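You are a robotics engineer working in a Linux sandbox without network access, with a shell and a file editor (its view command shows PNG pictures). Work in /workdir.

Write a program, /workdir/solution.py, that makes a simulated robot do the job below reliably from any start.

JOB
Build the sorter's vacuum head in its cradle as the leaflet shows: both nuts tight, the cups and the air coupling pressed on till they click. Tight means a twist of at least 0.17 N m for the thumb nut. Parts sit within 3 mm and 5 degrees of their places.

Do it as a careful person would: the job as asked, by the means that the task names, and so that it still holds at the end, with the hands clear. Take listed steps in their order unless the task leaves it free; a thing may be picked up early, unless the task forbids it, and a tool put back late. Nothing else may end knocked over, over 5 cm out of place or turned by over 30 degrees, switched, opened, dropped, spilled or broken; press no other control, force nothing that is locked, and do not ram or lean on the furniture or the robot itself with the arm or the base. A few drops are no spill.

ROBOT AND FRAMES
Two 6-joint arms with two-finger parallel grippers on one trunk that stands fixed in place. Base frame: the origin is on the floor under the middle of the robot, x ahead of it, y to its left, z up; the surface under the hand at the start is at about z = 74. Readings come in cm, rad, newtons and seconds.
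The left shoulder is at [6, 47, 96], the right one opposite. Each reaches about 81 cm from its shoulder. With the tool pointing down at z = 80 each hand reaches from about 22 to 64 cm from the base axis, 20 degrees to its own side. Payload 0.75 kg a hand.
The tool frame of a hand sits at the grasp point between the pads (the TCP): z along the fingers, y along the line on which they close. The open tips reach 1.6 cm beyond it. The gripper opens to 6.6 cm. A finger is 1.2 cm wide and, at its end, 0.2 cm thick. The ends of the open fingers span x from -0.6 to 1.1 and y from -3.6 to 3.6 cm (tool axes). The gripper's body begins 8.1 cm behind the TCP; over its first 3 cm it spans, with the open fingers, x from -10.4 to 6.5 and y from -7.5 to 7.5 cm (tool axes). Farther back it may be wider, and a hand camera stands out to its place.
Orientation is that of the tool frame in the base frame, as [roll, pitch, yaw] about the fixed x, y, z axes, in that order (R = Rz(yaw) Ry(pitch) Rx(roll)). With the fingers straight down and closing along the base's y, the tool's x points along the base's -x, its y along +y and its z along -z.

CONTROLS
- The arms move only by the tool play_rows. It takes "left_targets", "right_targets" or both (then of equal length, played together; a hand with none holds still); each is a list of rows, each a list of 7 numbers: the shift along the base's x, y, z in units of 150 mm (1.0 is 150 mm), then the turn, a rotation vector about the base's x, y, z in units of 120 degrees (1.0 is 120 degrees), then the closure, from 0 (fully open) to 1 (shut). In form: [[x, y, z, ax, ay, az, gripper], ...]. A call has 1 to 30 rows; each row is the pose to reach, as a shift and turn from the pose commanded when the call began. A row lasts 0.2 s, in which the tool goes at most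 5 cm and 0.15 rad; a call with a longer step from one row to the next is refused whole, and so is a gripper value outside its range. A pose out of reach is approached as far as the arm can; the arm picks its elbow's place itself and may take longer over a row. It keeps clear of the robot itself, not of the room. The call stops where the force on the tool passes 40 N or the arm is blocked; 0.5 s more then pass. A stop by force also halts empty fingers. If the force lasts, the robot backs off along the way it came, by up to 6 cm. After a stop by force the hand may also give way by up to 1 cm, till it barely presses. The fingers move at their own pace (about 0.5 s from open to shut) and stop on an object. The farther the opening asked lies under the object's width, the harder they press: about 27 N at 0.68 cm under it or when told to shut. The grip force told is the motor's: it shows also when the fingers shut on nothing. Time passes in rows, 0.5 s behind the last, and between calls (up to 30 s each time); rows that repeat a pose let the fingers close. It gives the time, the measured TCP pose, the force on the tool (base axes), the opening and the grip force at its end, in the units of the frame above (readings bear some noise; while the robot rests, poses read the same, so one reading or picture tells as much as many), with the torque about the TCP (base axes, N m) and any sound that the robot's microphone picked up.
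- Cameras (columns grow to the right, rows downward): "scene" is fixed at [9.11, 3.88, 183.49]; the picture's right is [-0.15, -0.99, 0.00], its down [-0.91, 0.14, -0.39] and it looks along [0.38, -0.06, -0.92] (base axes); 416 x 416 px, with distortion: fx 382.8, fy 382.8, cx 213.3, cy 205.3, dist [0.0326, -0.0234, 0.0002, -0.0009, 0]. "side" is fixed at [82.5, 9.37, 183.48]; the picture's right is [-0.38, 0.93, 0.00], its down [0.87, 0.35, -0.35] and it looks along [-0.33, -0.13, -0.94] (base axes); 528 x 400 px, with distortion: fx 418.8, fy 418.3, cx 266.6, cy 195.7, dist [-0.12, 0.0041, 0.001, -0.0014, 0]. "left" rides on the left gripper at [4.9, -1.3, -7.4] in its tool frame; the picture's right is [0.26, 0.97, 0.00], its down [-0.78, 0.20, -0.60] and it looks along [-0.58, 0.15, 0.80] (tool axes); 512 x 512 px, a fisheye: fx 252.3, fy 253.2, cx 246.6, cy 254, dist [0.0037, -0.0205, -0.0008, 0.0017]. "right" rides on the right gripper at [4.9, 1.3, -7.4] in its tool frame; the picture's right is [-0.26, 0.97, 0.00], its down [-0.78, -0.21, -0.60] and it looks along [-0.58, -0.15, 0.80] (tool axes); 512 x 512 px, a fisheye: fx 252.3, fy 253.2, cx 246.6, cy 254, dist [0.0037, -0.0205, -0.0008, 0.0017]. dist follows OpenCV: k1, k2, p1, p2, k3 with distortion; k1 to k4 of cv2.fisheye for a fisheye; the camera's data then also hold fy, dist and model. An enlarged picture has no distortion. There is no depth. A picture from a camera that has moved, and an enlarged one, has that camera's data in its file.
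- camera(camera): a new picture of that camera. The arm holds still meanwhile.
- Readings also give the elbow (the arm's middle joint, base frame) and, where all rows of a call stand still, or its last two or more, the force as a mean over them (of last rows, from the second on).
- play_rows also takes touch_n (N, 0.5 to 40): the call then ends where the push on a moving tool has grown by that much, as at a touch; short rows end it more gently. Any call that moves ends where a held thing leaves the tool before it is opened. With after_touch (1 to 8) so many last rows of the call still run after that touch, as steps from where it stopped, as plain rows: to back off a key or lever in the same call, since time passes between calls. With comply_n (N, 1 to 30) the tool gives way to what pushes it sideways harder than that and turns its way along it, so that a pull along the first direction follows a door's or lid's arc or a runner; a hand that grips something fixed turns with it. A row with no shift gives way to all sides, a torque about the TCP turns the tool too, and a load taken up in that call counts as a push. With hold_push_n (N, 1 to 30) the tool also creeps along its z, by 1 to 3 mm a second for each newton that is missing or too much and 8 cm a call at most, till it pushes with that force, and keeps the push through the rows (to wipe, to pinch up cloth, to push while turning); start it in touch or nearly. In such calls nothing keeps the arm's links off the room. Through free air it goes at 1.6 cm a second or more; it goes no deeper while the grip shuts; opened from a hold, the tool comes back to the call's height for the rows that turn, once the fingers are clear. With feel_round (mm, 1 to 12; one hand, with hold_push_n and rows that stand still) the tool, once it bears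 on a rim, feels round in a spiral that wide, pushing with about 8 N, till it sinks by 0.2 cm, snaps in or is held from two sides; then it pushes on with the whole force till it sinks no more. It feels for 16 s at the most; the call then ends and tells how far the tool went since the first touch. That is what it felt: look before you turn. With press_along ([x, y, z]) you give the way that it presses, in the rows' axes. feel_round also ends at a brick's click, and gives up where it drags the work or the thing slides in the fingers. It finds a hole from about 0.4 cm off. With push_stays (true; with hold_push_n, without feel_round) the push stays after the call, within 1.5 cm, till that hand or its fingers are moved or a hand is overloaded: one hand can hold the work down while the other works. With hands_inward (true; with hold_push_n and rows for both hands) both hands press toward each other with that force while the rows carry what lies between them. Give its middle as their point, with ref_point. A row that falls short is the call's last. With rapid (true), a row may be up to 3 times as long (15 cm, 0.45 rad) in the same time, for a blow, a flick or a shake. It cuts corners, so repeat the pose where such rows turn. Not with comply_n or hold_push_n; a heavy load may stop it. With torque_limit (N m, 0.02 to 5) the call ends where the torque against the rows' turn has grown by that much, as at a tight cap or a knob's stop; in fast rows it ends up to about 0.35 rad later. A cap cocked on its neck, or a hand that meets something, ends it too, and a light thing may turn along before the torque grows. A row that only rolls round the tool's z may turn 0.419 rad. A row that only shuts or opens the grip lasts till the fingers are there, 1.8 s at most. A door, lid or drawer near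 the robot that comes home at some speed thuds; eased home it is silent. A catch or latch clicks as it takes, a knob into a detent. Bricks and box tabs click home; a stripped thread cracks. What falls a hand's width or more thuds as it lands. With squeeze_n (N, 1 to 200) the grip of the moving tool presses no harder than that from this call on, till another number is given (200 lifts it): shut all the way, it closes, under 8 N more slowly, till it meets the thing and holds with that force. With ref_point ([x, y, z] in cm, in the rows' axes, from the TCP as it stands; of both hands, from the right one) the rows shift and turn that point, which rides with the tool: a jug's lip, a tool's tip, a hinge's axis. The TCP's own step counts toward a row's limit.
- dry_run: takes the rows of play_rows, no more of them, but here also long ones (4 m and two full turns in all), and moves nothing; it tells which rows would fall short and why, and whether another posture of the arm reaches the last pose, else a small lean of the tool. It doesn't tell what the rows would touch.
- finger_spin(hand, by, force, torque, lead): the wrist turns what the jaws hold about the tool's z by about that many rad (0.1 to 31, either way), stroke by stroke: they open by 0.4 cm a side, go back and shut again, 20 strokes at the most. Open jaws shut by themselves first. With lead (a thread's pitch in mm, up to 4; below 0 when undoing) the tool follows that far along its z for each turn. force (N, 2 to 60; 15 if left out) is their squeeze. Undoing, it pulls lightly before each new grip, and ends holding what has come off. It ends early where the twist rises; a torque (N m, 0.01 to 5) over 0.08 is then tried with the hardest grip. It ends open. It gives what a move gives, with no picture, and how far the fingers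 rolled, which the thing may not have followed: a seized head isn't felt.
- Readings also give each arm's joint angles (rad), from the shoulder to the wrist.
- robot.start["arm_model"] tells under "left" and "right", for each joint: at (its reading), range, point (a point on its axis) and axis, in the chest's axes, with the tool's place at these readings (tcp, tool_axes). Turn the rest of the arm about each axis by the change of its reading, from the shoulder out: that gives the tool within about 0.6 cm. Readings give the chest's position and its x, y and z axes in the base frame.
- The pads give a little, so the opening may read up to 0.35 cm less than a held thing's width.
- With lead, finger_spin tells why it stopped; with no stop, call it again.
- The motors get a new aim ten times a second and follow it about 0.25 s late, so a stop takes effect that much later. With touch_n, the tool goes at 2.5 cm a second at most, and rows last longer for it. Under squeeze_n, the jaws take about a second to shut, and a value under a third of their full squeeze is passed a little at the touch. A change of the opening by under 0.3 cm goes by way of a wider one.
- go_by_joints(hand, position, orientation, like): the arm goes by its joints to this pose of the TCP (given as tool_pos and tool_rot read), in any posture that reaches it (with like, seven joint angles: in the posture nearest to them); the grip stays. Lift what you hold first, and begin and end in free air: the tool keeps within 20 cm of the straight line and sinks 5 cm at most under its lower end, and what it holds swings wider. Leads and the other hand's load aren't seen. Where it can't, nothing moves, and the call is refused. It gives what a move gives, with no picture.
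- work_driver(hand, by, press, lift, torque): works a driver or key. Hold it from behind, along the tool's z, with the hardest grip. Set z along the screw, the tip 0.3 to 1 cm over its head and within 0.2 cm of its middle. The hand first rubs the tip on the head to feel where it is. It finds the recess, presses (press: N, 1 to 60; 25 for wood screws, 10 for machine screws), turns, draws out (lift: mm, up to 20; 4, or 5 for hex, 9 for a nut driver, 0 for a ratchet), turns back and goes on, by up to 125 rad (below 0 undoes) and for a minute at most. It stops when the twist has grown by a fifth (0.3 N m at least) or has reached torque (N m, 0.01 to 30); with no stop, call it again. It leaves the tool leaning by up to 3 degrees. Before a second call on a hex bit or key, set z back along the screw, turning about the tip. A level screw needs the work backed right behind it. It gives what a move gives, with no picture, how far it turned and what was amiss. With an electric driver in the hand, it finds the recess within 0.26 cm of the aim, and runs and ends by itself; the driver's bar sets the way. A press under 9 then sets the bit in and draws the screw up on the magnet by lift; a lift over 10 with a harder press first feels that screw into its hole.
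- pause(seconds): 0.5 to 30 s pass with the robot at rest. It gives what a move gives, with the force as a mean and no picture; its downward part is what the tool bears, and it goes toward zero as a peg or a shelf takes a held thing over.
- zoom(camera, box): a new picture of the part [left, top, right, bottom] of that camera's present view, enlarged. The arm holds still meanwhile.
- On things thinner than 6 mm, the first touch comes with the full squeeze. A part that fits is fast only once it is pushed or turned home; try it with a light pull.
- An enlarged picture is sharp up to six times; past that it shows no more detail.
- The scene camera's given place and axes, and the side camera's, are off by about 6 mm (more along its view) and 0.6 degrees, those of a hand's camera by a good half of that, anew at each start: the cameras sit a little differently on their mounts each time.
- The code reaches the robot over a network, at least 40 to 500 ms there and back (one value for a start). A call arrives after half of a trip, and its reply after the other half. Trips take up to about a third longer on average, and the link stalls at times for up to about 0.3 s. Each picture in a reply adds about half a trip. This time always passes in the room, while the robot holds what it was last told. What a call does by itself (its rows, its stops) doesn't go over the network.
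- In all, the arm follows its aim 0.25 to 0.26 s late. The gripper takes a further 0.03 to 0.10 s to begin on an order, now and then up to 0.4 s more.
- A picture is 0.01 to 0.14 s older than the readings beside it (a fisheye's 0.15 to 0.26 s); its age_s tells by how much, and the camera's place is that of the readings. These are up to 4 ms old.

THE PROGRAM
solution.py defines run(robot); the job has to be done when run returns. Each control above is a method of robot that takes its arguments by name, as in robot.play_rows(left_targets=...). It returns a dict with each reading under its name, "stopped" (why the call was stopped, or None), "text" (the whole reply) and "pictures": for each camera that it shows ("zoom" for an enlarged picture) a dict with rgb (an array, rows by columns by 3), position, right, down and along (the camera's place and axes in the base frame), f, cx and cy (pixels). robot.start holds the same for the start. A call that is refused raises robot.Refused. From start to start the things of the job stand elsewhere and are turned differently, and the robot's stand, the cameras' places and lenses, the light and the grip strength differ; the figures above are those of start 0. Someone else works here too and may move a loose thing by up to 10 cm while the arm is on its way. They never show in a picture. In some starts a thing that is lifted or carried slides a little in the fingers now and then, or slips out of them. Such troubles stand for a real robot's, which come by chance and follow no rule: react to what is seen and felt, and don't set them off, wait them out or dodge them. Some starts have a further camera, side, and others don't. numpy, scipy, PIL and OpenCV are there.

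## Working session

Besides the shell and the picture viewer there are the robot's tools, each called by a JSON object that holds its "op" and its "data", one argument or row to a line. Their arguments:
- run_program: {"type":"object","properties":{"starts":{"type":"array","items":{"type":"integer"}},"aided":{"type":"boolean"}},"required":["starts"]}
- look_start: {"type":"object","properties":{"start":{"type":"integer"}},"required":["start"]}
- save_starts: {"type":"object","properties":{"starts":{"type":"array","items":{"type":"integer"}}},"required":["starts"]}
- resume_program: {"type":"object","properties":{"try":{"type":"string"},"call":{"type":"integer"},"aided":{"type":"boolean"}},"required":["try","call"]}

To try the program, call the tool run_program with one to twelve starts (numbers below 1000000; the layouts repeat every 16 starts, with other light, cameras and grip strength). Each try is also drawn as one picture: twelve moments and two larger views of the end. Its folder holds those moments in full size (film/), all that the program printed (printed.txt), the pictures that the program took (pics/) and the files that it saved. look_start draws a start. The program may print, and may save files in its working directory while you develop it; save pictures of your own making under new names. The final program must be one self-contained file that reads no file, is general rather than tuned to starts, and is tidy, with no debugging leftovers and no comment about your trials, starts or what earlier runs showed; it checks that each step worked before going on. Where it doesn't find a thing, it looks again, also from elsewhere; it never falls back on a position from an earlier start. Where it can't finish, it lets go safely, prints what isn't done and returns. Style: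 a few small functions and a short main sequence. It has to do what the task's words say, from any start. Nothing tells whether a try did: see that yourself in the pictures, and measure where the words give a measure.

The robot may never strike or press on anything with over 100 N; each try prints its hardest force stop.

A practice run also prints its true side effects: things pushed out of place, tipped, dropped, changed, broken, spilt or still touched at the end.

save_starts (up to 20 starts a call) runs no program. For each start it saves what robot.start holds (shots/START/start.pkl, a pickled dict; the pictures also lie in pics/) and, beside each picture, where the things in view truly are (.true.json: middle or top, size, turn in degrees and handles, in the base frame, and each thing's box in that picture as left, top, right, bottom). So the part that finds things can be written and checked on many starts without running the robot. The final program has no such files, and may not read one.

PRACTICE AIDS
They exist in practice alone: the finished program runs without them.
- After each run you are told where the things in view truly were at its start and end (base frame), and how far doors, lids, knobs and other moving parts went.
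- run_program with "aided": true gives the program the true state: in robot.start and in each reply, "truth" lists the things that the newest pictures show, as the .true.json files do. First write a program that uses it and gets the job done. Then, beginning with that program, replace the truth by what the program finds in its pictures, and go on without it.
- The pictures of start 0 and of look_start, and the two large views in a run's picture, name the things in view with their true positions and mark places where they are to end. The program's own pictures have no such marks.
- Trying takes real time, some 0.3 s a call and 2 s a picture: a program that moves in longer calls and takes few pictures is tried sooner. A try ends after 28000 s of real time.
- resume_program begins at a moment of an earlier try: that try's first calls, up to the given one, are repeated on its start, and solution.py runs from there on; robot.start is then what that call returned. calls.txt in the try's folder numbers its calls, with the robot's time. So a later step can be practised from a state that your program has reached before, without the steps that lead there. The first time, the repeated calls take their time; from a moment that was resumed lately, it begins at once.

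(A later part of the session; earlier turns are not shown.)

```bash
cd /workdir && cat job0.py && cat dbg.py && cat x6.py && cat x5.py && cat lay.txt && cat dev.py
```

```text
def best_hold(arm, at, tilt, roll, width, things, lift, spare):
    """The roomiest tool pose that pinches an upright thing at a point with a given lean, and its merit."""
    points, best = hand_points(width), (-np.inf, None)
    for turned in range(-180, 180, 10):
        pose = gripped(at, lean(heading(arm.hand, at) + turned, tilt, roll))
        if arm.reaches(pose, spare) and arm.reaches(raised(pose, lift)):
            P = carry(pose, points)
            room = min(clearance(P, things), P[:, 2].min() - TABLE + 0.5, 1.2)
            best = max(best, (room - 0.002 * abs(turned), pose), key=lambda option: option[0])
    return best


def plan(arm, part, seat, things, rolls=(0,)):
    others, options = [thing for thing in things if thing is not part], []
    for tilt, roll in itertools.product(range(0, 56, 3), rolls):
        put = best_hold(arm, seat[:3, 3] + part.pinch * UP, tilt, roll, part.width + 0.8, others, 4, 0.04)
        if put[0] > 0:
            take = best_hold(arm, part.at + part.pinch * UP, tilt, roll, part.width + 1.4, others, 4, 0.0)
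            options.append((min(put[0], take[0]) - 0.01 * tilt, take[1], put[1], tilt))
    return max(options, key=lambda option: option[0])


def facing(pose, at):
    """An upright frame at a point, with y along the line on which the fingers close."""
    y = unit(pose[:3, 1] * [1, 1, 0])
    return frame(at, np.column_stack([np.cross(y, UP), y, UP]))


def bounds(part, pose):
    return carry(pose, list(itertools.product((-1, 1), (-1, 1), (0, part.solids[-1].profile[-1, 1]))))


def screens(things, *but):
    return [(thing.solids, thing.pose) for thing in things if thing not in but]


def take(arm, part, pose, things):
    part.pose = facing(pose, part.at)
    held = inv(pose) @ part.pose
    arm.closure = 1 - (part.width + 1.6) / 6.6
    arm.travel(raised(pose, 5))
    view = arm.look(bounds(part, part.pose))
    old = part.pose
    part.pose, share = locate(view, part.solids, part.pose, [0.6, 0.6, 0.02, 0.002, 0.002, 0.001], screens=screens(things, part), step=0.08)
    print('take', part.name, 'share %.2f' % share, show(gap(old, part.pose))); snap(view, [(part.solids, part.pose)], 'take')
    pose = facing(pose, part.at) @ inv(held)
    arm.lower(pose); say(arm, 'down', pose)
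    before = arm.pose
    arm.grip(0); say(arm, 'shut', pose)
    held = inv(before) @ part.pose
    arm.slide(raised(pose, 5))
    return held


def see_held(arm, part, held, view):
    pose, share = locate(view, part.solids, arm.pose @ held, [0.25, 0.1, 0.2, 0.02, 0.06, 0.001], step=0.08)
    print('held', 'share %.2f' % share, show(gap(held, inv(arm.pose) @ pose)))
    part.pose = pose
    return inv(arm.pose) @ pose


import pickle, time
from PIL import Image
np.set_printoptions(precision=2,suppress=True,linewidth=170)
_n=[0]
def snap(view,items,name):
    im=view.lens['rgb'].copy()
    for k,(solids,pose) in enumerate(items):
        pose=inv(view.pose)@pose
        rows=visible_edges(solids,pose,0.1 if view.focal[0]>500 else 0.3,getattr(view,'screens',()))
        uv=view.pixels(carry(pose,rows[:,:3]))
        for u,v in uv[view.shows(uv)]: im[int(round(v)),int(round(u))]=[(255,0,255),(0,255,255),(255,255,0),(255,128,0)][k%4]
    _n[0]+=1; Image.fromarray(im).save('o%03d_%s.png'%(_n[0],name))
def show(x): return '[%s | %s]'%(' '.join('%.2f'%v for v in x[:3]),' '.join('%.1f'%v for v in np.degrees(x[3:])))
def wgap(A,B): return np.r_[B[:3,3]-A[:3,3],rotvec(B[:3,:3]@A[:3,:3].T)]
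def say(arm,tag,goal=None):
    r=arm.reading; h=arm.hand
    print('%s t=%.0f'%(tag,r['clock']),arm.pose[:3,3] if goal is None else show(wgap(goal,arm.pose)),'q',np.degrees(ik(h,tool(h,r)))[1:3].round(1),'F',r[h+'_wrist_force'],'w',r[h+'_width'],'g',r[h+'_grip_force'],extra(r))
def extra(r):
    return ' / '.join(l for l in r['text'].split('\n') if not l.startswith(('clock','left_','right_','chest','left joints','right joints','stops so far'))).replace('; the commanded pose is now the measured one','').replace('the right tool went since the first touch','went').replace('the left tool went since the first touch','went')
def truth(robot,cam='scene'):
    r=robot.camera(camera=cam); return r.get('truth')
def dump(arms,**kw):
    pickle.dump(dict(arms=[(a.offsets,a.mount,a.closure,a.told_mount) for a in arms],**kw),open('state.pkl','wb'))
class Timed:
    def __init__(s,r): s.r=r; s.t={}; s.start=r.start; s.Refused=r.Refused; s.n=0; s.log=[]
    def __getattr__(s,k):
        f=getattr(s.r,k)
        def g(**kw):
            t=time.time(); out=f(**kw); a=s.t.setdefault(k,[0,0]); a[0]+=1; a[1]+=time.time()-t; s.n+=1
            s.log.append((s.n,k,kw,{a:b for a,b in out.items() if a not in('pictures','truth')})); return out
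        return g
def save(robot,arms,**kw):
    d=[{k:(v if k!='lens' else {**v.lens,'rgb':np.zeros((512,512,3),np.uint8)}) for k,v in a.__dict__.items() if k not in('robot',)} for a in arms]
    for a in d: a['reading']={k:v for k,v in a['reading'].items() if k not in('pictures','truth')}
    if 'things' in kw: kw['things']=[(t.name,t.pose) for t in kw['things']]
    pickle.dump(dict(arms=d,**kw),open('state%04d.pkl'%robot.n,'wb')); print('== saved at call',robot.n)
def restore(robot,path):
    S=pickle.load(open(path,'rb')); arms=[]; robot.n=int(path[-8:-4])
    for d in S.pop('arms'):
        a=Arm.__new__(Arm); a.rising=False; a.__dict__.update(d); a.robot=robot; a.lens=View(a.lens); arms.append(a)
    if 'things' in S: S['things']=[Thing(*t) for t in S['things']]
    return arms,S
def finish(robot): pickle.dump(robot.log,open('calls.pkl','wb'))
def insert(arm,part,held,G,block,at,depth,things,push=10):
    seat=block.pose@frame(at)
    arm.travel(raised(G,depth+3.5)); arm.lower(raised(G,depth+1)); say(arm,'hover',raised(G,depth+1))
    view=arm.look(np.vstack([bounds(part,arm.pose@held),bounds(part,seat)]),margin=60)
    held=see_held(arm,part,held,view)
    b,sh=locate(view,BLOCK,block.pose,[.3,.3,.1,.002,.002,.003],screens=screens(things,block,things[0])); print('block %.2f'%sh,show(gap(block.pose,b))); snap(view,[(BLOCK,b),(part.solids,part.pose)],'hover')
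    seat=facing(G,carry(b,at)); G=seat@inv(held)
    arm.lower(raised(G,depth+.25)); say(arm,'near',raised(G,depth))
    r=arm.play([arm.pose]*3,hold_push_n=push,feel_round=3,press_along=[0,0,-1]); say(arm,'felt',G)
    part.pose=seat
    return G,held
def release(arm,part,G):
    arm.grip(part.width+.8); say(arm,'open',G); T=raised(G,6); arm.slide(T); say(arm,'up',T)
def check(arm,part,seat,name):
    v=arm.look(np.vstack([bounds(part,raised(seat,2)),bounds(part,seat)]),margin=30)
    best=max((locate(v,part.solids,raised(seat,z),[.2,.2,.3,.05,.05,.001],(1.5,1,.6,.4,.3),step=.08) for z in np.arange(0,2.2,.3)),key=lambda f:f[1])
    print(name,'%.2f'%best[1],show(gap(seat,best[0]))); snap(v,[(part.solids,best[0])],name); return best[0]
def run(robot):
    robot=Timed(robot)
    arms,S=restore(robot,'/workdir/runs/012_start0/state0221.pkl'); left,right=arms; things=S['things']; block=things[1]
    try:
      part=things[12]; at=(-11.8,0,3.1); depth=1.7
      merit,T,G,tilt=plan(left,part,block.pose@frame(at),things); print(part.name,'merit %.2f tilt'%merit,tilt,np.degrees(ik('left',T)).round(),np.degrees(ik('left',G)).round())
      held=take(left,part,T,things); say(left,'lifted',raised(T,5))
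      G,held=insert(left,part,held,G,block,at,depth,things,8); seat=part.pose
      check(left,part,seat,'nut')
      save(robot,arms,things=things,held=held,G=G)
      for i in range(4):
        left.reading=r=robot.finger_spin(hand='left',by=8,force=15,lead=1.0,torque=.22); say(left,'spun',G)
        check(left,part,seat,'nut')
        print([(t['name'],t['centre'],t['tilt'],t['yaw']) for t in truth(robot,'side') if 'nut' in t['name']])
      left.closure=1-left.width/6.6; release(left,part,G); park(left)
      part=things[8]; at=(6.9,0,5.6); depth=1.0
      merit,T,G,tilt=plan(right,part,block.pose@frame(at),things); print(part.name,'merit %.2f tilt'%merit,tilt,np.degrees(ik('right',T)).round(),np.degrees(ik('right',G)).round())
      held=take(right,part,T,things); say(right,'lifted',raised(T,5))
      G,held=insert(right,part,held,G,block,at,depth,things,14); seat=part.pose
      check(right,part,raised(seat,-.5),'cup'); release(right,part,G); check(right,part,raised(seat,-.5),'cup')
      save(robot,arms,things=things)
    finally: finish(robot)
def insert(arm,part,held,G,block,at,depth,things,push=10):
    seat=block.pose@frame(at)
    arm.travel(raised(G,depth+3.5)); arm.lower(raised(G,depth+1)); say(arm,'hover',raised(G,depth+1))
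    view=arm.look(np.vstack([bounds(part,arm.pose@held),bounds(part,seat)]),margin=60)
    held=see_held(arm,part,held,view)
    b,sh=locate(view,BLOCK,block.pose,[.3,.3,.1,.002,.002,.003],screens=screens(things,block,things[0])); print('block %.2f'%sh,show(gap(block.pose,b))); snap(view,[(BLOCK,b),(part.solids,part.pose)],'hover')
    seat=facing(G,carry(b,at)); G=seat@inv(held)
    arm.lower(raised(G,depth+.25)); say(arm,'near',raised(G,depth))
    r=arm.play([arm.pose]*3,hold_push_n=push,feel_round=3,press_along=[0,0,-1]); say(arm,'felt',G)
    part.pose=seat
    return G,held
def release(arm,part,G):
    arm.grip(part.width+.8); say(arm,'open',G); T=raised(G,6); arm.slide(T); say(arm,'up',T)
def run(robot):
    robot=Timed(robot)
    arms,S=restore(robot,'/workdir/runs/011_start0/state0133.pkl'); left,right=arms; things=S['things']; block=things[1]
    right.rising=True; park(left)
    try:
      G,held=insert(right,things[5],S['held'],S['G'],block,(6.9,0,.8),1.8,things); release(right,things[5],G)
      for part,at,depth in ((things[6],(-6.9,0,.8),1.8),(things[7],(2.3,0,.8),1.8)):
        merit,T,G,tilt=plan(right,part,block.pose@frame(at),things); print(part.name,'merit %.2f tilt'%merit,tilt,np.degrees(ik('right',T)).round(),np.degrees(ik('right',G)).round())
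        held=take(right,part,T,things); say(right,'lifted',raised(T,5))
        G,held=insert(right,part,held,G,block,at,depth,things); release(right,part,G)
      park(right)
      print([(t['name'],t['centre'],t['tilt']) for t in truth(robot,'side') if 'stem' in t['name']])
      keeper=Thing('keeper',frame((63.2,33.1,75.6),rz(-np.pi/2))); things.append(keeper)
      grasp=gripped((-7.5,0,.3),lean(0,33,180)); T=keeper.pose@grasp; left.closure=1-4.2/6.6
      left.travel(raised(T,5)); v=left.look(); keeper.pose,sh=locate(v,KEEPER,keeper.pose,[1,1,.2,.005,.005,.05]); print(sh,keeper.at)
      T=keeper.pose@grasp; left.lower(T); say(left,'down',T); left.grip(0); held=inv(grasp)
      left.slide(raised(T,4)); say(left,'lifted',raised(T,4))
      G=raised(block.pose,BLOCK_TOP)@grasp
      left.slide(frame((-4,0,10))@T,frame((-4,0,9))@G,raised(G,7.5)); left.lower(raised(G,5)); say(left,'hover',raised(G,5))
      save(robot,arms,things=things,held=held)
      v=left.look(); keeper.pose,sh=locate(v,KEEPER,left.pose@held,[.3,.2,.2,.05,.05,.02]); print('keeper',sh,show(gap(held,inv(left.pose)@keeper.pose))); held=inv(left.pose)@keeper.pose
      b,sh=locate(v,BLOCK,block.pose,[.3,.3,.1,.002,.002,.005],screens=screens(things,block,things[0])); print('block %.2f'%sh,show(gap(block.pose,b))); snap(v,[(KEEPER,keeper.pose),(BLOCK,b)],'hover')
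      G=raised(b,BLOCK_TOP)@inv(held)
      left.lower(raised(G,4.25)); say(left,'near',raised(G,4))
      v=left.look(); k,sh=locate(v,KEEPER,left.pose@held,[.3,.2,.2,.05,.05,.02]); print('keeper',sh,show(gap(raised(b,2.6),k))); snap(v,[(KEEPER,k)],'near')
      left.play([left.pose]*3,hold_push_n=6,feel_round=3,press_along=[0,0,-1]); say(left,'felt',G)
      v=left.look(); k,sh=locate(v,KEEPER,left.pose@held,[.3,.2,.3,.05,.1,.02],(6,4,3,2,1,.5)); print('keeper',sh,show(gap(raised(b,2.6),k))); snap(v,[(KEEPER,k)],'felt')
      left.lower(raised(G,.4)); say(left,'low',G)
      v=left.look(); k,sh=locate(v,KEEPER,left.pose@held,[.3,.2,.3,.05,.1,.02],(6,4,3,2,1,.5)); print('keeper',sh,show(gap(raised(b,2.6),k))); snap(v,[(KEEPER,k)],'low')
      release(left,keeper,G); keeper.pose=raised(block.pose,2.6)
      v=left.look(); k,sh=locate(v,KEEPER,raised(b,2.6),[.3,.2,.3,.05,.1,.02],(6,4,3,2,1,.5)); print('keeper',sh,show(gap(raised(b,2.6),k))); snap(v,[(KEEPER,k)],'after')
      save(robot,arms,things=things)
    finally: finish(robot)
start 0 ['scene', 'right', 'left', 'side'] [35.12, 1.88, 95.46] [36.65, -31.53, 99.05] [-0.0, -0.01, 95.99] [1.0, -0.0004, 0.0]
  scene [  9.11   3.88 183.49] 382.8 (416, 416, 3) side [ 82.5    9.37 183.48] 252.3 246.6 254.0 (512, 512, 3)
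     air coupling [43.0, -30.0, 76.1] [1.8, 1.8, 4.3] 42.0
     brass stem [63.0, -36.5, 77.3] [1.2, 1.2, 5.8] -90.0
     brass stem [63.0, -32.0, 77.3] [1.2, 1.2, 5.8] -90.0
     brass stem [63.0, -27.5, 77.3] [1.2, 1.2, 5.8] -90.0
     brass stem [63.0, -23.0, 77.3] [1.2, 1.2, 5.8] -90.0
     keeper plate [63.0, 33.0, 75.8] [27.0, 3.0, 0.5] -90.0
     manifold block [41.1, 28.8, 76.4] [27.0, 7.6, 4.8] -159.0
     suction cup [42.6, -8.8, 75.3] [2.9, 2.9, 2.6] -57.0
     suction cup [48.9, -31.8, 75.3] [2.9, 2.9, 2.6] -180.0
     suction cup [57.4, -23.7, 75.3] [2.9, 2.9, 2.6] 107.0
     suction cup [68.4, -46.1, 75.3] [2.9, 2.9, 2.6] 12.0
     thumb nut [50.8, 10.0, 75.1] [2.5, 2.5, 2.2] 170.0
     thumb nut [72.1, -34.2, 75.1] [2.5, 2.5, 2.2] 6.0
start 1 ['scene', 'right', 'left', 'side'] [35.07, 2.82, 100.08] [33.94, -24.47, 105.92] [0.01, 0.0, 96.01] [1.0, -0.0004, 0.0]
  scene [ 26.65  14.21 188.91] 422.6 (416, 416, 3) side [ 89.12  20.   217.34] 252.3 246.6 254.0 (512, 512, 3)
     air coupling [31.7, -29.0, 76.1] [1.8, 1.8, 4.3] 118.0
     brass stem [63.0, -36.5, 77.3] [1.2, 1.2, 5.8] -90.0
     brass stem [63.0, -32.0, 77.3] [1.2, 1.2, 5.8] -90.0
     brass stem [63.0, -27.5, 77.3] [1.2, 1.2, 5.8] -90.0
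     brass stem [63.0, -23.0, 77.3] [1.2, 1.2, 5.8] -90.0
     keeper plate [63.0, 33.0, 75.8] [27.0, 3.0, 0.5] -90.0
     manifold block [38.5, 10.1, 76.4] [27.0, 7.6, 4.8] -155.0
     suction cup [48.8, -10.1, 75.3] [2.9, 2.9, 2.6] -94.0
     suction cup [60.0, -47.9, 75.3] [2.9, 2.9, 2.6] -33.0
     suction cup [67.9, -15.8, 75.3] [2.9, 2.9, 2.6] -117.0
     suction cup [72.5, -28.1, 75.3] [2.9, 2.9, 2.6] -12.0
     thumb nut [41.8, -21.5, 75.1] [2.5, 2.5, 2.2] -39.0
     thumb nut [42.4, -10.4, 75.1] [2.5, 2.5, 2.2] -20.0
start 2 ['scene', 'right', 'left', 'side'] [28.02, 7.2, 107.95] [40.41, -33.33, 97.83] [0.01, -0.01, 96.0] [1.0, 0.0, 0.0]
  scene [ 14.82 -37.42 217.24] 561.4 (416, 416, 3) side [ 79.63 -10.31 183.6 ] 252.3 246.6 254.0 (512, 512, 3)
     air coupling [56.2, -25.2, 76.1] [1.8, 1.8, 4.3] 108.0
     brass stem [63.0, -36.5, 77.3] [1.2, 1.2, 5.8] -90.0
     brass stem [63.0, -32.0, 77.3] [1.2, 1.2, 5.8] -90.0
     brass stem [63.0, -27.5, 77.3] [1.2, 1.2, 5.8] -90.0
     brass stem [63.0, -23.0, 77.3] [1.2, 1.2, 5.8] -90.0
     keeper plate [63.0, 33.0, 75.8] [27.0, 3.0, 0.5] -90.0
     manifold block [47.0, 9.8, 76.4] [27.0, 7.6, 4.8] -110.0
     suction cup [38.0, -9.0, 75.3] [2.9, 2.9, 2.6] -85.0
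     suction cup [38.9, -26.4, 75.3] [2.9, 2.9, 2.6] 99.0
< truncated lines 233-286 >
...[63.0, -32.0, 77.3] [1.2, 1.2, 5.8] -90.0
     brass stem [63.0, -27.5, 77.3] [1.2, 1.2, 5.8] -90.0
     brass stem [63.0, -23.0, 77.3] [1.2, 1.2, 5.8] -90.0
     keeper plate [63.0, 33.0, 75.8] [27.0, 3.0, 0.5] -90.0
     manifold block [42.3, 18.1, 76.4] [27.0, 7.6, 4.8] 73.0
     suction cup [33.2, -24.7, 75.3] [2.9, 2.9, 2.6] -83.0
     suction cup [50.1, -23.0, 75.3] [2.9, 2.9, 2.6] -25.0
     suction cup [50.4, -10.0, 75.3] [2.9, 2.9, 2.6] -132.0
     suction cup [72.6, -27.3, 75.3] [2.9, 2.9, 2.6] -110.0
     thumb nut [54.6, -42.3, 75.1] [2.5, 2.5, 2.2] 77.0
     thumb nut [69.8, -18.5, 75.1] [2.5, 2.5, 2.2] -6.0
start 7 ['scene', 'right', 'left', 'side'] [27.61, 8.44, 108.2] [34.06, -24.17, 107.07] [-0.01, 0.01, 96.02] [1.0, -0.0004, 0.0]
  scene [ 16.66  29.58 181.04] 374.3 (416, 416, 3) side [ 89.86  30.66 213.31] 252.3 246.6 254.0 (512, 512, 3)
     air coupling [48.1, -23.1, 76.1] [1.8, 1.8, 4.3] 44.0
     brass stem [63.0, -36.5, 77.3] [1.2, 1.2, 5.8] -90.0
     brass stem [63.0, -32.0, 77.3] [1.2, 1.2, 5.8] -90.0
     brass stem [63.0, -27.5, 77.3] [1.2, 1.2, 5.8] -90.0
     brass stem [63.0, -23.0, 77.3] [1.2, 1.2, 5.8] -90.0
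     keeper plate [63.0, 33.0, 75.8] [27.0, 3.0, 0.5] -90.0
     manifold block [43.3, 42.9, 76.4] [27.0, 7.6, 4.8] -40.0
     suction cup [39.1, -40.0, 75.3] [2.9, 2.9, 2.6] 170.0
     suction cup [52.0, -1.0, 75.3] [2.9, 2.9, 2.6] 102.0
     suction cup [54.6, -35.4, 75.3] [2.9, 2.9, 2.6] 134.0
     suction cup [68.2, -16.5, 75.3] [2.9, 2.9, 2.6] -124.0
     thumb nut [49.9, -27.8, 75.1] [2.5, 2.5, 2.2] 2.0
     thumb nut [50.6, -6.4, 75.1] [2.5, 2.5, 2.2] 89.0
start 8 ['scene', 'right', 'left', 'side'] [34.35, 7.93, 102.81] [32.69, -26.06, 104.22] [-0.01, -0.01, 96.0] [1.0, -0.0004, 0.0]
  scene [ 11.47 -25.19 223.34] 534.4 (416, 416, 3) side [ 74.73 -12.13 190.21] 252.3 246.6 254.0 (512, 512, 3)
     air coupling [45.7, -32.9, 76.1] [1.8, 1.8, 4.3] -176.0
     brass stem [63.0, -36.5, 77.3] [1.2, 1.2, 5.8] -90.0
     brass stem [63.0, -32.0, 77.3] [1.2, 1.2, 5.8] -90.0
     brass stem [63.0, -27.5, 77.3] [1.2, 1.2, 5.8] -90.0
     brass stem [63.0, -23.0, 77.3] [1.2, 1.2, 5.8] -90.0
     keeper plate [63.0, 33.0, 75.8] [27.0, 3.0, 0.5] -90.0
     manifold block [41.1, 41.1, 76.4] [27.0, 7.6, 4.8] -115.0
     suction cup [40.3, -10.3, 75.3] [2.9, 2.9, 2.6] -46.0
     suction cup [43.7, -46.8, 75.3] [2.9, 2.9, 2.6] -179.0
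     suction cup [48.8, -9.3, 75.3] [2.9, 2.9, 2.6] 112.0
     suction cup [70.3, -14.9, 75.3] [2.9, 2.9, 2.6] 39.0
     thumb nut [46.1, -39.0, 75.1] [2.5, 2.5, 2.2] -25.0
     thumb nut [67.8, -36.8, 75.1] [2.5, 2.5, 2.2] 169.0
start 9 ['scene', 'right', 'left', 'side'] [34.93, 4.62, 102.58] [35.36, -22.26, 106.0] [0.01, 0.01, 95.97] [1.0, -0.0004, 0.0]
  scene [  7.56 -25.89 214.38] 539.0 (416, 416, 3) side [ 73.28 -12.83 181.67] 252.3 246.6 254.0 (512, 512, 3)
     air coupling [75.2, -27.3, 76.1] [1.8, 1.8, 4.3] 165.0
     brass stem [63.0, -36.5, 77.3] [1.2, 1.2, 5.8] -90.0
     brass stem [63.0, -32.0, 77.3] [1.2, 1.2, 5.8] -90.0
     brass stem [63.0, -27.5, 77.3] [1.2, 1.2, 5.8] -90.0
     brass stem [63.0, -23.0, 77.3] [1.2, 1.2, 5.8] -90.0
     keeper plate [63.0, 33.0, 75.8] [27.0, 3.0, 0.5] -90.0
     manifold block [44.5, 35.7, 76.4] [27.0, 7.6, 4.8] 111.0
     suction cup [35.5, -6.2, 75.3] [2.9, 2.9, 2.6] 61.0
     suction cup [41.6, -41.1, 75.3] [2.9, 2.9, 2.6] 59.0
     suction cup [46.8, -3.7, 75.3] [2.9, 2.9, 2.6] 88.0
     suction cup [53.2, -35.3, 75.3] [2.9, 2.9, 2.6] -106.0
     thumb nut [53.4, -29.1, 75.1] [2.5, 2.5, 2.2] -128.0
     thumb nut [68.7, -30.8, 75.1] [2.5, 2.5, 2.2] -141.0
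start 10 ['scene', 'right', 'left', 'side'] [35.15, 1.03, 95.5] [41.57, -29.27, 101.01] [-0.0, -0.0, 96.0] [1.0, -0.0004, 0.0]
  scene [  9.33  38.7  212.75] 522.9 (416, 416, 3) side [ 77.87 -11.   180.41] 252.3 246.6 254.0 (512, 512, 3)
     air coupling [42.5, -39.0, 76.1] [1.8, 1.8, 4.3] 16.0
     brass stem [63.0, -36.5, 77.3] [1.2, 1.2, 5.8] -90.0
     brass stem [63.0, -32.0, 77.3] [1.2, 1.2, 5.8] -90.0
     brass stem [63.0, -27.5, 77.3] [1.2, 1.2, 5.8] -90.0
     brass stem [63.0, -23.0, 77.3] [1.2, 1.2, 5.8] -90.0
     keeper plate [63.0, 33.0, 75.8] [27.0, 3.0, 0.5] -90.0
     leaflet [77.6, 6.1, 87.3] [42.0, 19.3, 26.5] -92.0
     manifold block [43.7, 28.2, 76.4] [27.0, 7.6, 4.8] -86.0
     suction cup [36.2, -15.4, 75.3] [2.9, 2.9, 2.6] 95.0
     suction cup [40.6, -4.5, 75.3] [2.9, 2.9, 2.6] 146.0
     suction cup [50.7, 2.2, 75.3] [2.9, 2.9, 2.6] 87.0
     suction cup [53.3, -24.9, 75.3] [2.9, 2.9, 2.6] -172.0
     thumb nut [46.8, -2.7, 75.1] [2.5, 2.5, 2.2] -95.0
     thumb nut [75.8, -27.8, 75.1] [2.5, 2.5, 2.2] -164.0
start 11 ['scene', 'right', 'left', 'side'] [27.96, 7.32, 107.74] [41.71, -27.82, 102.38] [-0.0, -0.01, 96.0] [1.0, -0.0004, 0.0]
  scene [ 14.63  32.19 217.25] 561.4 (416, 416, 3) side [ 59.37   0.33 188.53] 252.3 246.6 254.0 (512, 512, 3)
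     air coupling [46.9, -8.3, 76.1] [1.8, 1.8, 4.3] -12.0
     brass stem [63.0, -36.5, 77.3] [1.2, 1.2, 5.8] -90.0
     brass stem [63.0, -32.0, 77.3] [1.2, 1.2, 5.8] -90.0
     brass stem [63.0, -27.5, 77.3] [1.2, 1.2, 5.8] -90.0
     brass stem [63.0, -23.0, 77.3] [1.2, 1.2, 5.8] -90.0
     keeper plate [63.0, 33.0, 75.8] [27.0, 3.0, 0.5] -90.0
     manifold block [41.1, 28.7, 76.4] [27.0, 7.6, 4.8] 134.0
     suction cup [40.0, -16.9, 75.3] [2.9, 2.9, 2.6] -156.0
     suction cup [42.1, 3.9, 75.3] [2.9, 2.9, 2.6] 33.0
     suction cup [56.8, -19.2, 75.3] [2.9, 2.9, 2.6] -36.0
     suction cup [68.3, -32.7, 75.3] [2.9, 2.9, 2.6] -43.0
     thumb nut [32.8, -22.2, 75.1] [2.5, 2.5, 2.2] 40.0
     thumb nut [74.9, -36.2, 75.1] [2.5, 2.5, 2.2] 114.0
start 12 ['scene', 'right', 'left', 'side'] [28.3, 5.46, 106.69] [39.31, -25.86, 104.85] [-0.0, 0.0, 96.0] [1.0, -0.0004, 0.0]
  scene [ 73.66 -18.05 188.82] 358.9 (416, 416, 3) side [ 12.53   3.96 188.85] 252.3 246.6 254.0 (512, 512, 3)
     air coupling [58.4, -19.1, 76.1] [1.8, 1.8, 4.3] 110.0
     brass stem [63.0, -36.5, 77.3] [1.2, 1.2, 5.8] -90.0
     brass stem [63.0, -32.0, 77.3] [1.2, 1.2, 5.8] -90.0
     brass stem [63.0, -27.5, 77.3] [1.2, 1.2, 5.8] -90.0
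     brass stem [63.0, -23.0, 77.3] [1.2, 1.2, 5.8] -90.0
     keeper plate [63.0, 33.0, 75.8] [27.0, 3.0, 0.5] -90.0
     manifold block [38.8, 40.4, 76.4] [27.0, 7.6, 4.8] 24.0
     suction cup [44.5, -36.9, 75.3] [2.9, 2.9, 2.6] -28.0
     suction cup [52.2, -32.8, 75.3] [2.9, 2.9, 2.6] 84.0
     suction cup [72.9, -40.6, 75.3] [2.9, 2.9, 2.6] 78.0
     suction cup [73.7, -47.1, 75.3] [2.9, 2.9, 2.6] -66.0
     thumb nut [45.1, -8.4, 75.1] [2.5, 2.5, 2.2] 136.0
     thumb nut [54.3, -25.9, 75.1] [2.5, 2.5, 2.2] -144.0
start 13 ['scene', 'right', 'left', 'side'] [28.78, 0.24, 104.64] [37.37, -33.67, 103.45] [-0.02, -0.02, 96.0] [1.0, 0.0, 0.0]
  scene [-12.41  -1.02 150.18] 197.0 (416, 416, 3) side [ 53.19 -13.82 191.56] 252.3 246.6 254.0 (512, 512, 3)
     air coupling [47.7, -12.1, 76.1] [1.8, 1.8, 4.3] -100.0
     brass stem [63.0, -36.5, 77.3] [1.2, 1.2, 5.8] -90.0
     brass stem [63.0, -32.0, 77.3] [1.2, 1.2, 5.8] -90.0
     brass stem [63.0, -27.5, 77.3] [1.2, 1.2, 5.8] -90.0
     keeper plate [63.0, 33.0, 75.8] [27.0, 3.0, 0.5] -90.0
     manifold block [42.1, 20.3, 76.4] [27.0, 7.6, 4.8] 4.0
     suction cup [38.4, -47.8, 75.3] [2.9, 2.9, 2.6] -23.0
     suction cup [40.0, -21.7, 75.3] [2.9, 2.9, 2.6] -165.0
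     suction cup [49.0, -46.2, 75.3] [2.9, 2.9, 2.6] -165.0
     suction cup [58.6, -45.2, 75.3] [2.9, 2.9, 2.6] 58.0
     thumb nut [50.7, -37.1, 75.1] [2.5, 2.5, 2.2] -31.0
     thumb nut [55.8, -35.1, 75.1] [2.5, 2.5, 2.2] -23.0
start 14 ['scene', 'right', 'left', 'side'] [35.15, -0.09, 95.52] [33.39, -33.66, 102.51] [0.01, -0.01, 96.01] [1.0, -0.0004, 0.0]
  scene [ -6.07 -19.19 218.11] 506.7 (416, 416, 3) side [ 69.25   7.91 188.75] 252.3 246.6 254.0 (512, 512, 3)
     air coupling [38.5, -11.2, 76.1] [1.8, 1.8, 4.3] 47.0
     brass stem [63.0, -36.5, 77.3] [1.2, 1.2, 5.8] -90.0
     brass stem [63.0, -32.0, 77.3] [1.2, 1.2, 5.8] -90.0
     brass stem [63.0, -27.5, 77.3] [1.2, 1.2, 5.8] -90.0
     brass stem [63.0, -23.0, 77.3] [1.2, 1.2, 5.8] -90.0
     keeper plate [63.0, 33.0, 75.8] [27.0, 3.0, 0.5] -90.0
     manifold block [39.6, 22.7, 76.4] [27.0, 7.6, 4.8] -136.0
     suction cup [36.9, -39.2, 75.3] [2.9, 2.9, 2.6] 80.0
     suction cup [40.6, 6.9, 75.3] [2.9, 2.9, 2.6] -76.0
     suction cup [45.7, -48.5, 75.3] [2.9, 2.9, 2.6] 15.0
     suction cup [65.0, -13.7, 75.3] [2.9, 2.9, 2.6] -78.0
     thumb nut [45.3, -38.1, 75.1] [2.5, 2.5, 2.2] -73.0
     thumb nut [47.3, -11.5, 75.1] [2.5, 2.5, 2.2] -161.0
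start 15 ['scene', 'right', 'left', 'side'] [35.13, 1.04, 95.42] [34.1, -24.13, 103.98] [-0.01, -0.0, 96.01] [1.0, -0.0004, 0.0]
  scene [ 34.65  10.84 224.15] 496.0 (416, 416, 3) side [-1.3000e-01 -5.5320e+01  1.5824e+02] 252.3 246.6 254.0 (512, 512, 3)
     air coupling [48.3, -30.7, 76.1] [1.8, 1.8, 4.3] 37.0
     brass stem [63.0, -36.5, 77.3] [1.2, 1.2, 5.8] -90.0
     brass stem [63.0, -32.0, 77.3] [1.2, 1.2, 5.8] -90.0
     brass stem [63.0, -27.5, 77.3] [1.2, 1.2, 5.8] -90.0
     brass stem [63.0, -23.0, 77.3] [1.2, 1.2, 5.8] -90.0
     keeper plate [63.0, 33.0, 75.8] [27.0, 3.0, 0.5] -90.0
     manifold block [37.8, 20.3, 76.4] [27.0, 7.6, 4.8] 78.0
     suction cup [34.8, -18.7, 75.3] [2.9, 2.9, 2.6] 26.0
     suction cup [48.9, -8.3, 75.3] [2.9, 2.9, 2.6] -128.0
     suction cup [65.1, -10.8, 75.3] [2.9, 2.9, 2.6] -42.0
     suction cup [74.2, -36.8, 75.3] [2.9, 2.9, 2.6] -5.0
     thumb nut [44.7, -41.1, 75.1] [2.5, 2.5, 2.2] -114.0
     thumb nut [48.9, 8.6, 75.1] [2.5, 2.5, 2.2] -87.0
import pickle, glob, sys, time
from PIL import Image
for _m in ('kin','vis','things'): exec(open('/workdir/%s.py'%_m).read())
np.set_printoptions(precision=3,suppress=True,linewidth=170)
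def draw(view, items, scale=1, crop=None):
    im=cv2.resize(view.lens['rgb'],None,fx=scale,fy=scale,interpolation=cv2.INTER_CUBIC).copy()
    for k,(solids,pose,*scr) in enumerate(items):
        rows=visible_edges(solids,pose,0.08 if view.focal[0]>600 else 0.25,scr[0] if scr else ())
        uv=view.pixels(carry(pose,rows[:,:3]))
        for u,v in (uv[view.shows(uv)]+.5)*scale-.5:
            cv2.circle(im,(int(round(u)),int(round(v))),0 if scale<2 else 1,[(255,0,255),(0,255,255),(255,255,0),(255,128,0)][k%4],-1)
    return im
def montage(ims,cols,out='/workdir/pics/a.png'):
    h=max(i.shape[0] for i in ims); w=max(i.shape[1] for i in ims); rows=(len(ims)+cols-1)//cols
    M=np.zeros((rows*h,cols*w,3),np.uint8)
    for k,i in enumerate(ims): M[k//cols*h:k//cols*h+i.shape[0],k%cols*w:k%cols*w+i.shape[1]]=i
    Image.fromarray(M).save(out)
def ray(view,u,v):
    from scipy.optimize import least_squares
    r=least_squares(lambda x: view.pixels(np.array([x[0],x[1],1.]))-[u,v],[0,0]).x
    return unit(np.array([r[0],r[1],1.]))
def hit(view,u,v,z,pose=None):
    T=view.pose if pose is None else pose
    d=T[:3,:3]@ray(view,u,v); return T[:3,3]+d*(z-T[2,3])/d[2]
def ortho(view,pose,xr,yr,z,res=0.025):
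    x=np.arange(xr[0],xr[1],res); y=np.arange(yr[1],yr[0],-res); X,Y=np.meshgrid(x,y)
    uv=view.pixels(carry(pose,np.dstack([X,Y,0*X+z]))); im=view.colours(uv)*view.shows(uv,0)[...,None]
    return im
def refine(model, par, free, sets, reaches, step=.1, spread=(1,1,1,.1,.1,.1), verbose=True):
    """sets: list of dict(views,pose,kw,screens). model(par,**kw)->solids. Joint GN on geometry + poses."""
    from scipy.spatial import cKDTree
    for reach in reaches:
        H=np.eye(len(free))*4.; g=np.zeros(len(free)); res=[]; keep=[]
        for S in sets:
            kw=S.get('kw',{}); solids=model(par,**kw); pose=S['pose']; scr=S.get('screens',())
            pose,sh,_=fit_pose(S['views'],solids,S.get('guess',pose),S.get('spread',spread),[reach],scr,step,start=pose); S['pose']=pose; S['share']=sh
            rows=visible_edges(solids,pose,step,scr); eye=inv(pose)[:3,3]
            ms=[match_edges(v,pose,rows,max(1.5,np.radians(reach)*v.focal[0])) for v in S['views']]
            R=np.vstack([m[0] for m in ms])
            if len(R)<5: continue
            def mis(T,dP=None):
                out=[];i=0
                for v,(r,n,uv,_) in zip(S['views'],ms):
                    P=r[:,:3]+(0 if dP is None else dP[i:i+len(r)]); i+=len(r)
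                    out.append(np.sum(n*(v.pixels(carry(T,P))-uv),axis=1))
                return np.concatenate(out)
            e=mis(pose); Jp=np.column_stack([(mis(nudged(pose,d))-e)*1e4 for d in np.eye(6)*1e-4]); Jg=[]
            base=[s.outline(eye,step) if s.hue is not None else None for s in solids]
            for k in free:
                p2=dict(par); p2[k]+=1e-3; s2=model(p2,**kw); dP=np.zeros((len(R),3))
                for i,s in enumerate(s2):
                    sel=R[:,12]==i
                    if s.hue is None or not sel.any(): continue
                    o=s.outline(eye,step); _,j=cKDTree(np.c_[o[:,:3],o[:,6:9]]).query(np.c_[R[sel,:3],R[sel,6:9]])
                    d=o[j,:3]-R[sel,:3]; d-=o[j,3:6]*np.sum(d*o[j,3:6],1)[:,None]; d[np.linalg.norm(d,axis=1)>.005]=0; dP[sel]=d
                Jg.append((mis(pose,dP)-e)*1e3)
            Jg=np.array(Jg).T
            w=np.concatenate([np.full(len(m[0]),max(1.5,np.radians(reach)*v.focal[0])) for m,v in zip(ms,S['views'])]); sc=np.maximum(.4*w,.8)
            wt=np.clip((np.concatenate([m[3] for m in ms])-3)/12,0,1)/(1+(e/sc)**2)**2/sc**2
            A=Jp.T@(Jp*wt[:,None])+np.diag(1/np.square(S.get('spread',spread))); B=Jp.T@(Jg*wt[:,None])
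            H+=Jg.T@(Jg*wt[:,None])-B.T@np.linalg.solve(A,B); g+=Jg.T@(wt*e)-B.T@np.linalg.solve(A,Jp.T@(wt*e)+np.diag(1/np.square(S.get('spread',spread)))@gap(S.get('guess',pose),pose)); res.append(np.median(np.abs(e)))
            keep.append((S,A,B))
        x=-np.linalg.solve(H,g)
        for k,d in zip(free,x): par[k]+=d
        for S,A,B in keep: S['pose']=nudged(S['pose'],-np.linalg.solve(A,B@x))
    if verbose: print('res %.2f'%np.mean(res),'share %.2f'%np.mean([S['share'] for S in sets]),' '.join('%s=%.3f(%.0f)'%(k,par[k],1000*s) for k,s in zip(free,np.sqrt(np.diag(inv(H))))))
    return par
MOUNT={'left':frame([4.88,-1.29,-7.33],turn([-0.5438,-0.4188,1.2644])),'right':frame([4.84,1.24,-7.40],turn([-0.448,-0.5823,1.7592]))}
def mount_of(r,h):
    st=int(r.split('start')[-1]); s=pickle.load(open(f'/workdir/shots/{st}/start.pkl','rb'))
    P,sh,_=fit_pose([View(s['pictures'][h])],fingers(6.6),inv(MOUNT[h]),[.4,.4,.4,.005,.005,.005],[5,4,3,2,1,.5,.3],step=.1)
    return inv(P)
def score(view,rows,pose,d=2.5):
    uv,a,o=(view.pixels(carry(pose,rows[:,:3]+.01*k)) for k in (0,rows[:,3:6],rows[:,6:9]))
    n=unit((a-uv)[:,::-1]*[1,-1]); n*=np.sign(np.sum(n*(o-uv),1))[:,None]
    c=view.colours(np.stack([uv-d*n,uv+d*n],1)); drop=c[:,0]-c[:,1]
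    s=np.where(np.any(rows[:,9:12],1),np.sum(drop*rows[:,9:12],1),np.linalg.norm(drop,axis=1))
    return np.sum(np.clip(s,-30,60)*view.shows(uv))
hand_screen=whole_fingers
```

```bash
cd /workdir && cat runs/013_start0/printed.txt | cut -c1-420 && ls runs/013_start0 runs/013_start0/* | head -60 && python - <<'E'
import json,glob
for s in range(16):
    seen={}
    for f in sorted(glob.glob(f'shots/{s}/pics/*.true.json')):
        d=json.load(open(f))
        items=d if isinstance(d,list) else d.get('things',d)
        for t in items:
            c=t.get('centre') or t.get('middle')
            if c is None: continue
            seen[(t['name'],round(c[0]),round(c[1]))]=t
    print(s,' '.join('%s(%d,%d%s)'%(k[0].split()[-1][:4],k[1],k[2],(',%d'%t['yaw']) if 'block' in k[0] or 'leaf' in k[0] else '') for k,t in sorted(seen.items()) if 'stem' not in k[0] and 'keeper' not in k[0]))
E
```

```text
nut merit 0.93 tilt 9 [-41.  56.  57.   7.  61. -45.] [-34.  62.  35.   0.  74.  -0.]
take nut share 0.67 [0.13 0.13 -0.01 | 0.0 -0.0 0.0]
down t=408 [-0.03 0.05 -0.27 | 0.4 0.4 0.1] q [56.4 55.8] F [-6.4, 6.5, 2.2] w 4.14 g 0.0 
shut t=409 [0.14 -0.10 -0.26 | -0.1 -0.1 -0.2] q [56.4 55.8] F [0.3, -0.1, 3.8] w 2.35 g 26.9 
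lifted t=410 [-0.09 0.26 -0.49 | 0.6 0.1 0.3] q [51.5 55.7] F [1.4, -1.5, -4.3] w 2.35 g 27.3 
hover t=420 [0.01 -0.11 0.07 | -0.1 -0.2 -0.0] q [61.1 32. ] F [-12.7, 8.1, 0.1] w 2.35 g 27.0 
held share 0.70 [-0.05 0.07 -0.09 | 0.1 -0.8 0.0]
block 1.00 [-0.15 -0.00 0.09 | 0.0 0.0 0.2]
near t=424 [0.00 0.04 -0.23 | 0.1 0.2 0.0] q [63.7 29.4] F [12.9, -8.9, -0.1] w 2.35 g 26.9 
felt t=443 [0.35 -0.12 0.25 | -1.7 -1.7 -1.3] q [61.8 35.9] F [5.4, -7.4, 12.9] w 2.22 g 27.4 went: [0.18, -0.07, -0.16]
nut 0.67 [0.10 0.08 0.48 | -0.0 2.7 -0.0]
== saved at call 243
spun t=472 [-0.22 0.23 -0.56 | 20.3 -13.7 -173.9] q [62.3 36.2] F [2.5, -0.9, 1.1] w 2.42 g 12.9 fingers rolled: 2.67 / strokes: 5 / stopped: the arm has no room for the strokes
nut 0.61 [0.01 0.01 0.38 | -1.2 0.9 -0.0]
[('thumb nut', [72.1, -34.2, 75.1], 0, 6.0), ('thumb nut', [57.0, 11.8, 79.9], 0, -31.0)]
spun t=498 [-0.53 0.35 -0.86 | 20.5 -12.5 -177.1] q [62.  37.2] F [-4.9, 1.6, -0.5] w 2.21 g 13.0 fingers rolled: 0.052 / strokes: 3 / stopped: the arm has no room for the strokes
nut 0.56 [-0.00 -0.04 0.51 | -0.8 -2.1 0.0]
[('thumb nut', [72.1, -34.2, 75.1], 0, 6.0), ('thumb nut', [56.9, 11.8, 80.1], 0, -33.0)]
spun t=532 [-0.88 0.92 0.95 | 16.1 -8.6 -134.6] q [58.9 39.8] F [10.1, -7.1, -0.4] w 6.6 g 0.1 stopped: the force on the tool changed by as much as was asked / fingers rolled: 0.0 / strokes: 0
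nut 0.75 [0.11 0.02 0.33 | -2.5 -1.4 0.0]
[('thumb nut', [72.1, -34.2, 75.1], 0, 6.0), ('thumb nut', [57.1, 11.8, 79.9], 0, -34.0)]
spun t=549 [-2.36 0.44 0.37 | 16.1 -8.1 -160.2] q [58.8 41. ] F [6.5, -4.3, -0.2] w 0.0 g 20.6 fingers rolled: 0.0 / strokes: 0 / stopped: the grip shut on nothing
nut 0.57 [0.10 -0.15 0.28 | -2.6 2.7 -0.0]
[('thumb nut', [72.1, -34.2, 75.1], 0, 6.0), ('thumb nut', [57.1, 11.7, 80.0], 0, -8.0)]
open t=551 [-2.36 0.43 0.25 | 16.2 -8.4 -160.2] q [58.7 41.4] F [7.6, -5.7, -0.4] w 3.3 g 0.0 
up t=558 [-0.25 0.09 -1.76 | 1.5 1.2 0.2] q [67.1 17.2] F [5.4, -3.0, -4.4] w 3.3 g 0.0 
cup merit 1.02 tilt 18 [46. 40. 90. -0. 32. -0.] [38. 60. 36. -0. 66.  0.]
take cup share 0.91 [0.07 -0.01 -0.02 | -0.0 -0.0 0.0]
down t=576 [0.00 -0.06 -0.07 | -0.1 0.1 -0.0] q [40.2 89.8] F [-3.0, -2.4, 1.7] w 4.49 g 0.0 
shut t=578 [0.05 -0.03 -0.07 | 0.0 -0.1 -0.2] q [40.2 89.8] F [-0.8, -1.9, 1.5] w 2.52 g 26.9 
lifted t=579 [-0.11 -0.00 -0.38 | -0.4 0.6 0.3] q [34.9 88.9] F [0.4, 0.9, -4.0] w 2.52 g 26.6 
hover t=589 [0.10 0.07 0.10 | 0.1 -0.2 -0.1] q [59.6 33. ] F [0.4, 0.7, 2.8] w 2.52 g 27.1 
held share 0.73 [0.13 -0.04 -0.01 | 0.6 -0.5 0.0]
block 0.73 [-0.13 0.06 0.10 | 0.0 0.0 -0.1]
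near t=591 [-0.12 -0.05 0.28 | 0.0 0.3 -0.1] q [60.2 33.2] F [-8.1, -6.6, 0.6] w 2.52 g 26.8 
felt t=594 [0.32 0.23 -0.39 | 0.7 -1.1 -0.0] q [61.  35.1] F [-3.8, -2.6, 1.4] w 2.52 g 26.8 went: [0.28, 0.18, -0.1] / heard: snap / stopped in row 3 (right hand): it sank and bears again, or is held from two sides
cup 0.76 [0.29 -0.01 0.21 | -0.5 2.3 -0.0]
open t=596 [0.34 0.27 -0.09 | 0.7 -1.1 -0.0] q [61.  34.5] F [-9.8, -8.2, -0.3] w 3.72 g 0.0 
up t=598 [0.12 0.15 0.08 | 0.4 -0.4 -0.2] q [61.8 20.9] F [-8.4, -6.3, -0.2] w 3.72 g 0.0 
cup 0.89 [0.04 -0.04 0.20 | -0.1 -0.4 0.0]
== saved at call 282
runs/013_start0/calls.pkl
runs/013_start0/calls.txt
runs/013_start0/film.png
runs/013_start0/o001_take.png
runs/013_start0/o002_hover.png
runs/013_start0/o003_nut.png
runs/013_start0/o004_nut.png
runs/013_start0/o005_nut.png
runs/013_start0/o006_nut.png
runs/013_start0/o007_nut.png
runs/013_start0/o008_take.png
runs/013_start0/o009_hover.png
runs/013_start0/o010_cup.png
runs/013_start0/o011_cup.png
runs/013_start0/printed.txt
runs/013_start0/solution.py
runs/013_start0/state0243.pkl
runs/013_start0/state0282.pkl

runs/013_start0:
calls.pkl
calls.txt
film
film.png
o001_take.png
o002_hover.png
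o003_nut.png
o004_nut.png
o005_nut.png
o006_nut.png
o007_nut.png
o008_take.png
o009_hover.png
o010_cup.png
o011_cup.png
pics
printed.txt
solution.py
state0243.pkl
state0282.pkl

runs/013_start0/film:
00_215s.png
01_254s.png
02_268s.png
03_307s.png
04_324s.png
05_360s.png
06_382s.png
07_443s.png
08_473s.png
09_532s.png
10_562s.png
11_598s.png

runs/013_start0/pics:
264_left.json
264_left.png
268_zoom.json
268_zoom.png
0 coup(43,-30) bloc(41,29,-159) cup(43,-9) cup(49,-32) cup(57,-24) cup(68,-46) nut(51,10) nut(72,-34)
1 coup(32,-29) bloc(38,10,-155) cup(49,-10) cup(60,-48) cup(68,-16) cup(72,-28) nut(42,-22) nut(42,-10)
2 coup(56,-25) bloc(47,10,-110) cup(38,-9) cup(39,-26) cup(42,-18) cup(45,-44) nut(55,-45) nut(56,-20)
3 coup(64,-50) bloc(42,31,-66) cup(42,-5) cup(51,-2) cup(55,-42) cup(69,-16) nut(44,-42) nut(56,-32)
4 coup(56,-31) bloc(44,20,-160) cup(42,-13) cup(44,-40) cup(46,-1) cup(52,-7) nut(38,-29) nut(52,-36)
5 coup(55,-43) bloc(42,30,61) cup(41,-11) cup(42,-45) cup(48,-19) cup(50,-34) nut(46,-40) nut(46,-13)
6 coup(64,-47) bloc(42,18,73) cup(33,-25) cup(50,-23) cup(50,-10) cup(73,-27) nut(55,-42) nut(70,-18)
7 coup(48,-23) bloc(43,43,-40) cup(39,-40) cup(52,-1) cup(55,-35) cup(68,-16) nut(50,-28) nut(51,-6)
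8 coup(46,-33) bloc(41,41,-115) cup(40,-10) cup(44,-47) cup(49,-9) cup(70,-15) nut(46,-39) nut(68,-37)
9 coup(75,-27) bloc(44,36,111) cup(36,-6) cup(42,-41) cup(47,-4) cup(53,-35) nut(53,-29) nut(69,-31)
10 coup(42,-39) leaf(78,6,-92) bloc(44,28,-86) cup(36,-15) cup(41,-4) cup(51,2) cup(53,-25) nut(47,-3) nut(76,-28)
11 coup(47,-8) bloc(41,29,134) cup(40,-17) cup(42,4) cup(57,-19) cup(68,-33) nut(33,-22) nut(75,-36)
12 coup(58,-19) bloc(39,40,24) cup(44,-37) cup(52,-33) cup(73,-41) cup(74,-47) nut(45,-8) nut(54,-26)
13 coup(48,-12) bloc(42,20,4) cup(38,-48) cup(40,-22) cup(49,-46) cup(59,-45) nut(51,-37) nut(56,-35)
14 coup(38,-11) bloc(40,23,-136) cup(37,-39) cup(41,7) cup(46,-48) cup(65,-14) nut(45,-38) nut(47,-12)
15 coup(48,-31) bloc(38,20,78) cup(35,-19) cup(49,-8) cup(65,-11) cup(74,-37) nut(45,-41) nut(49,9)
```

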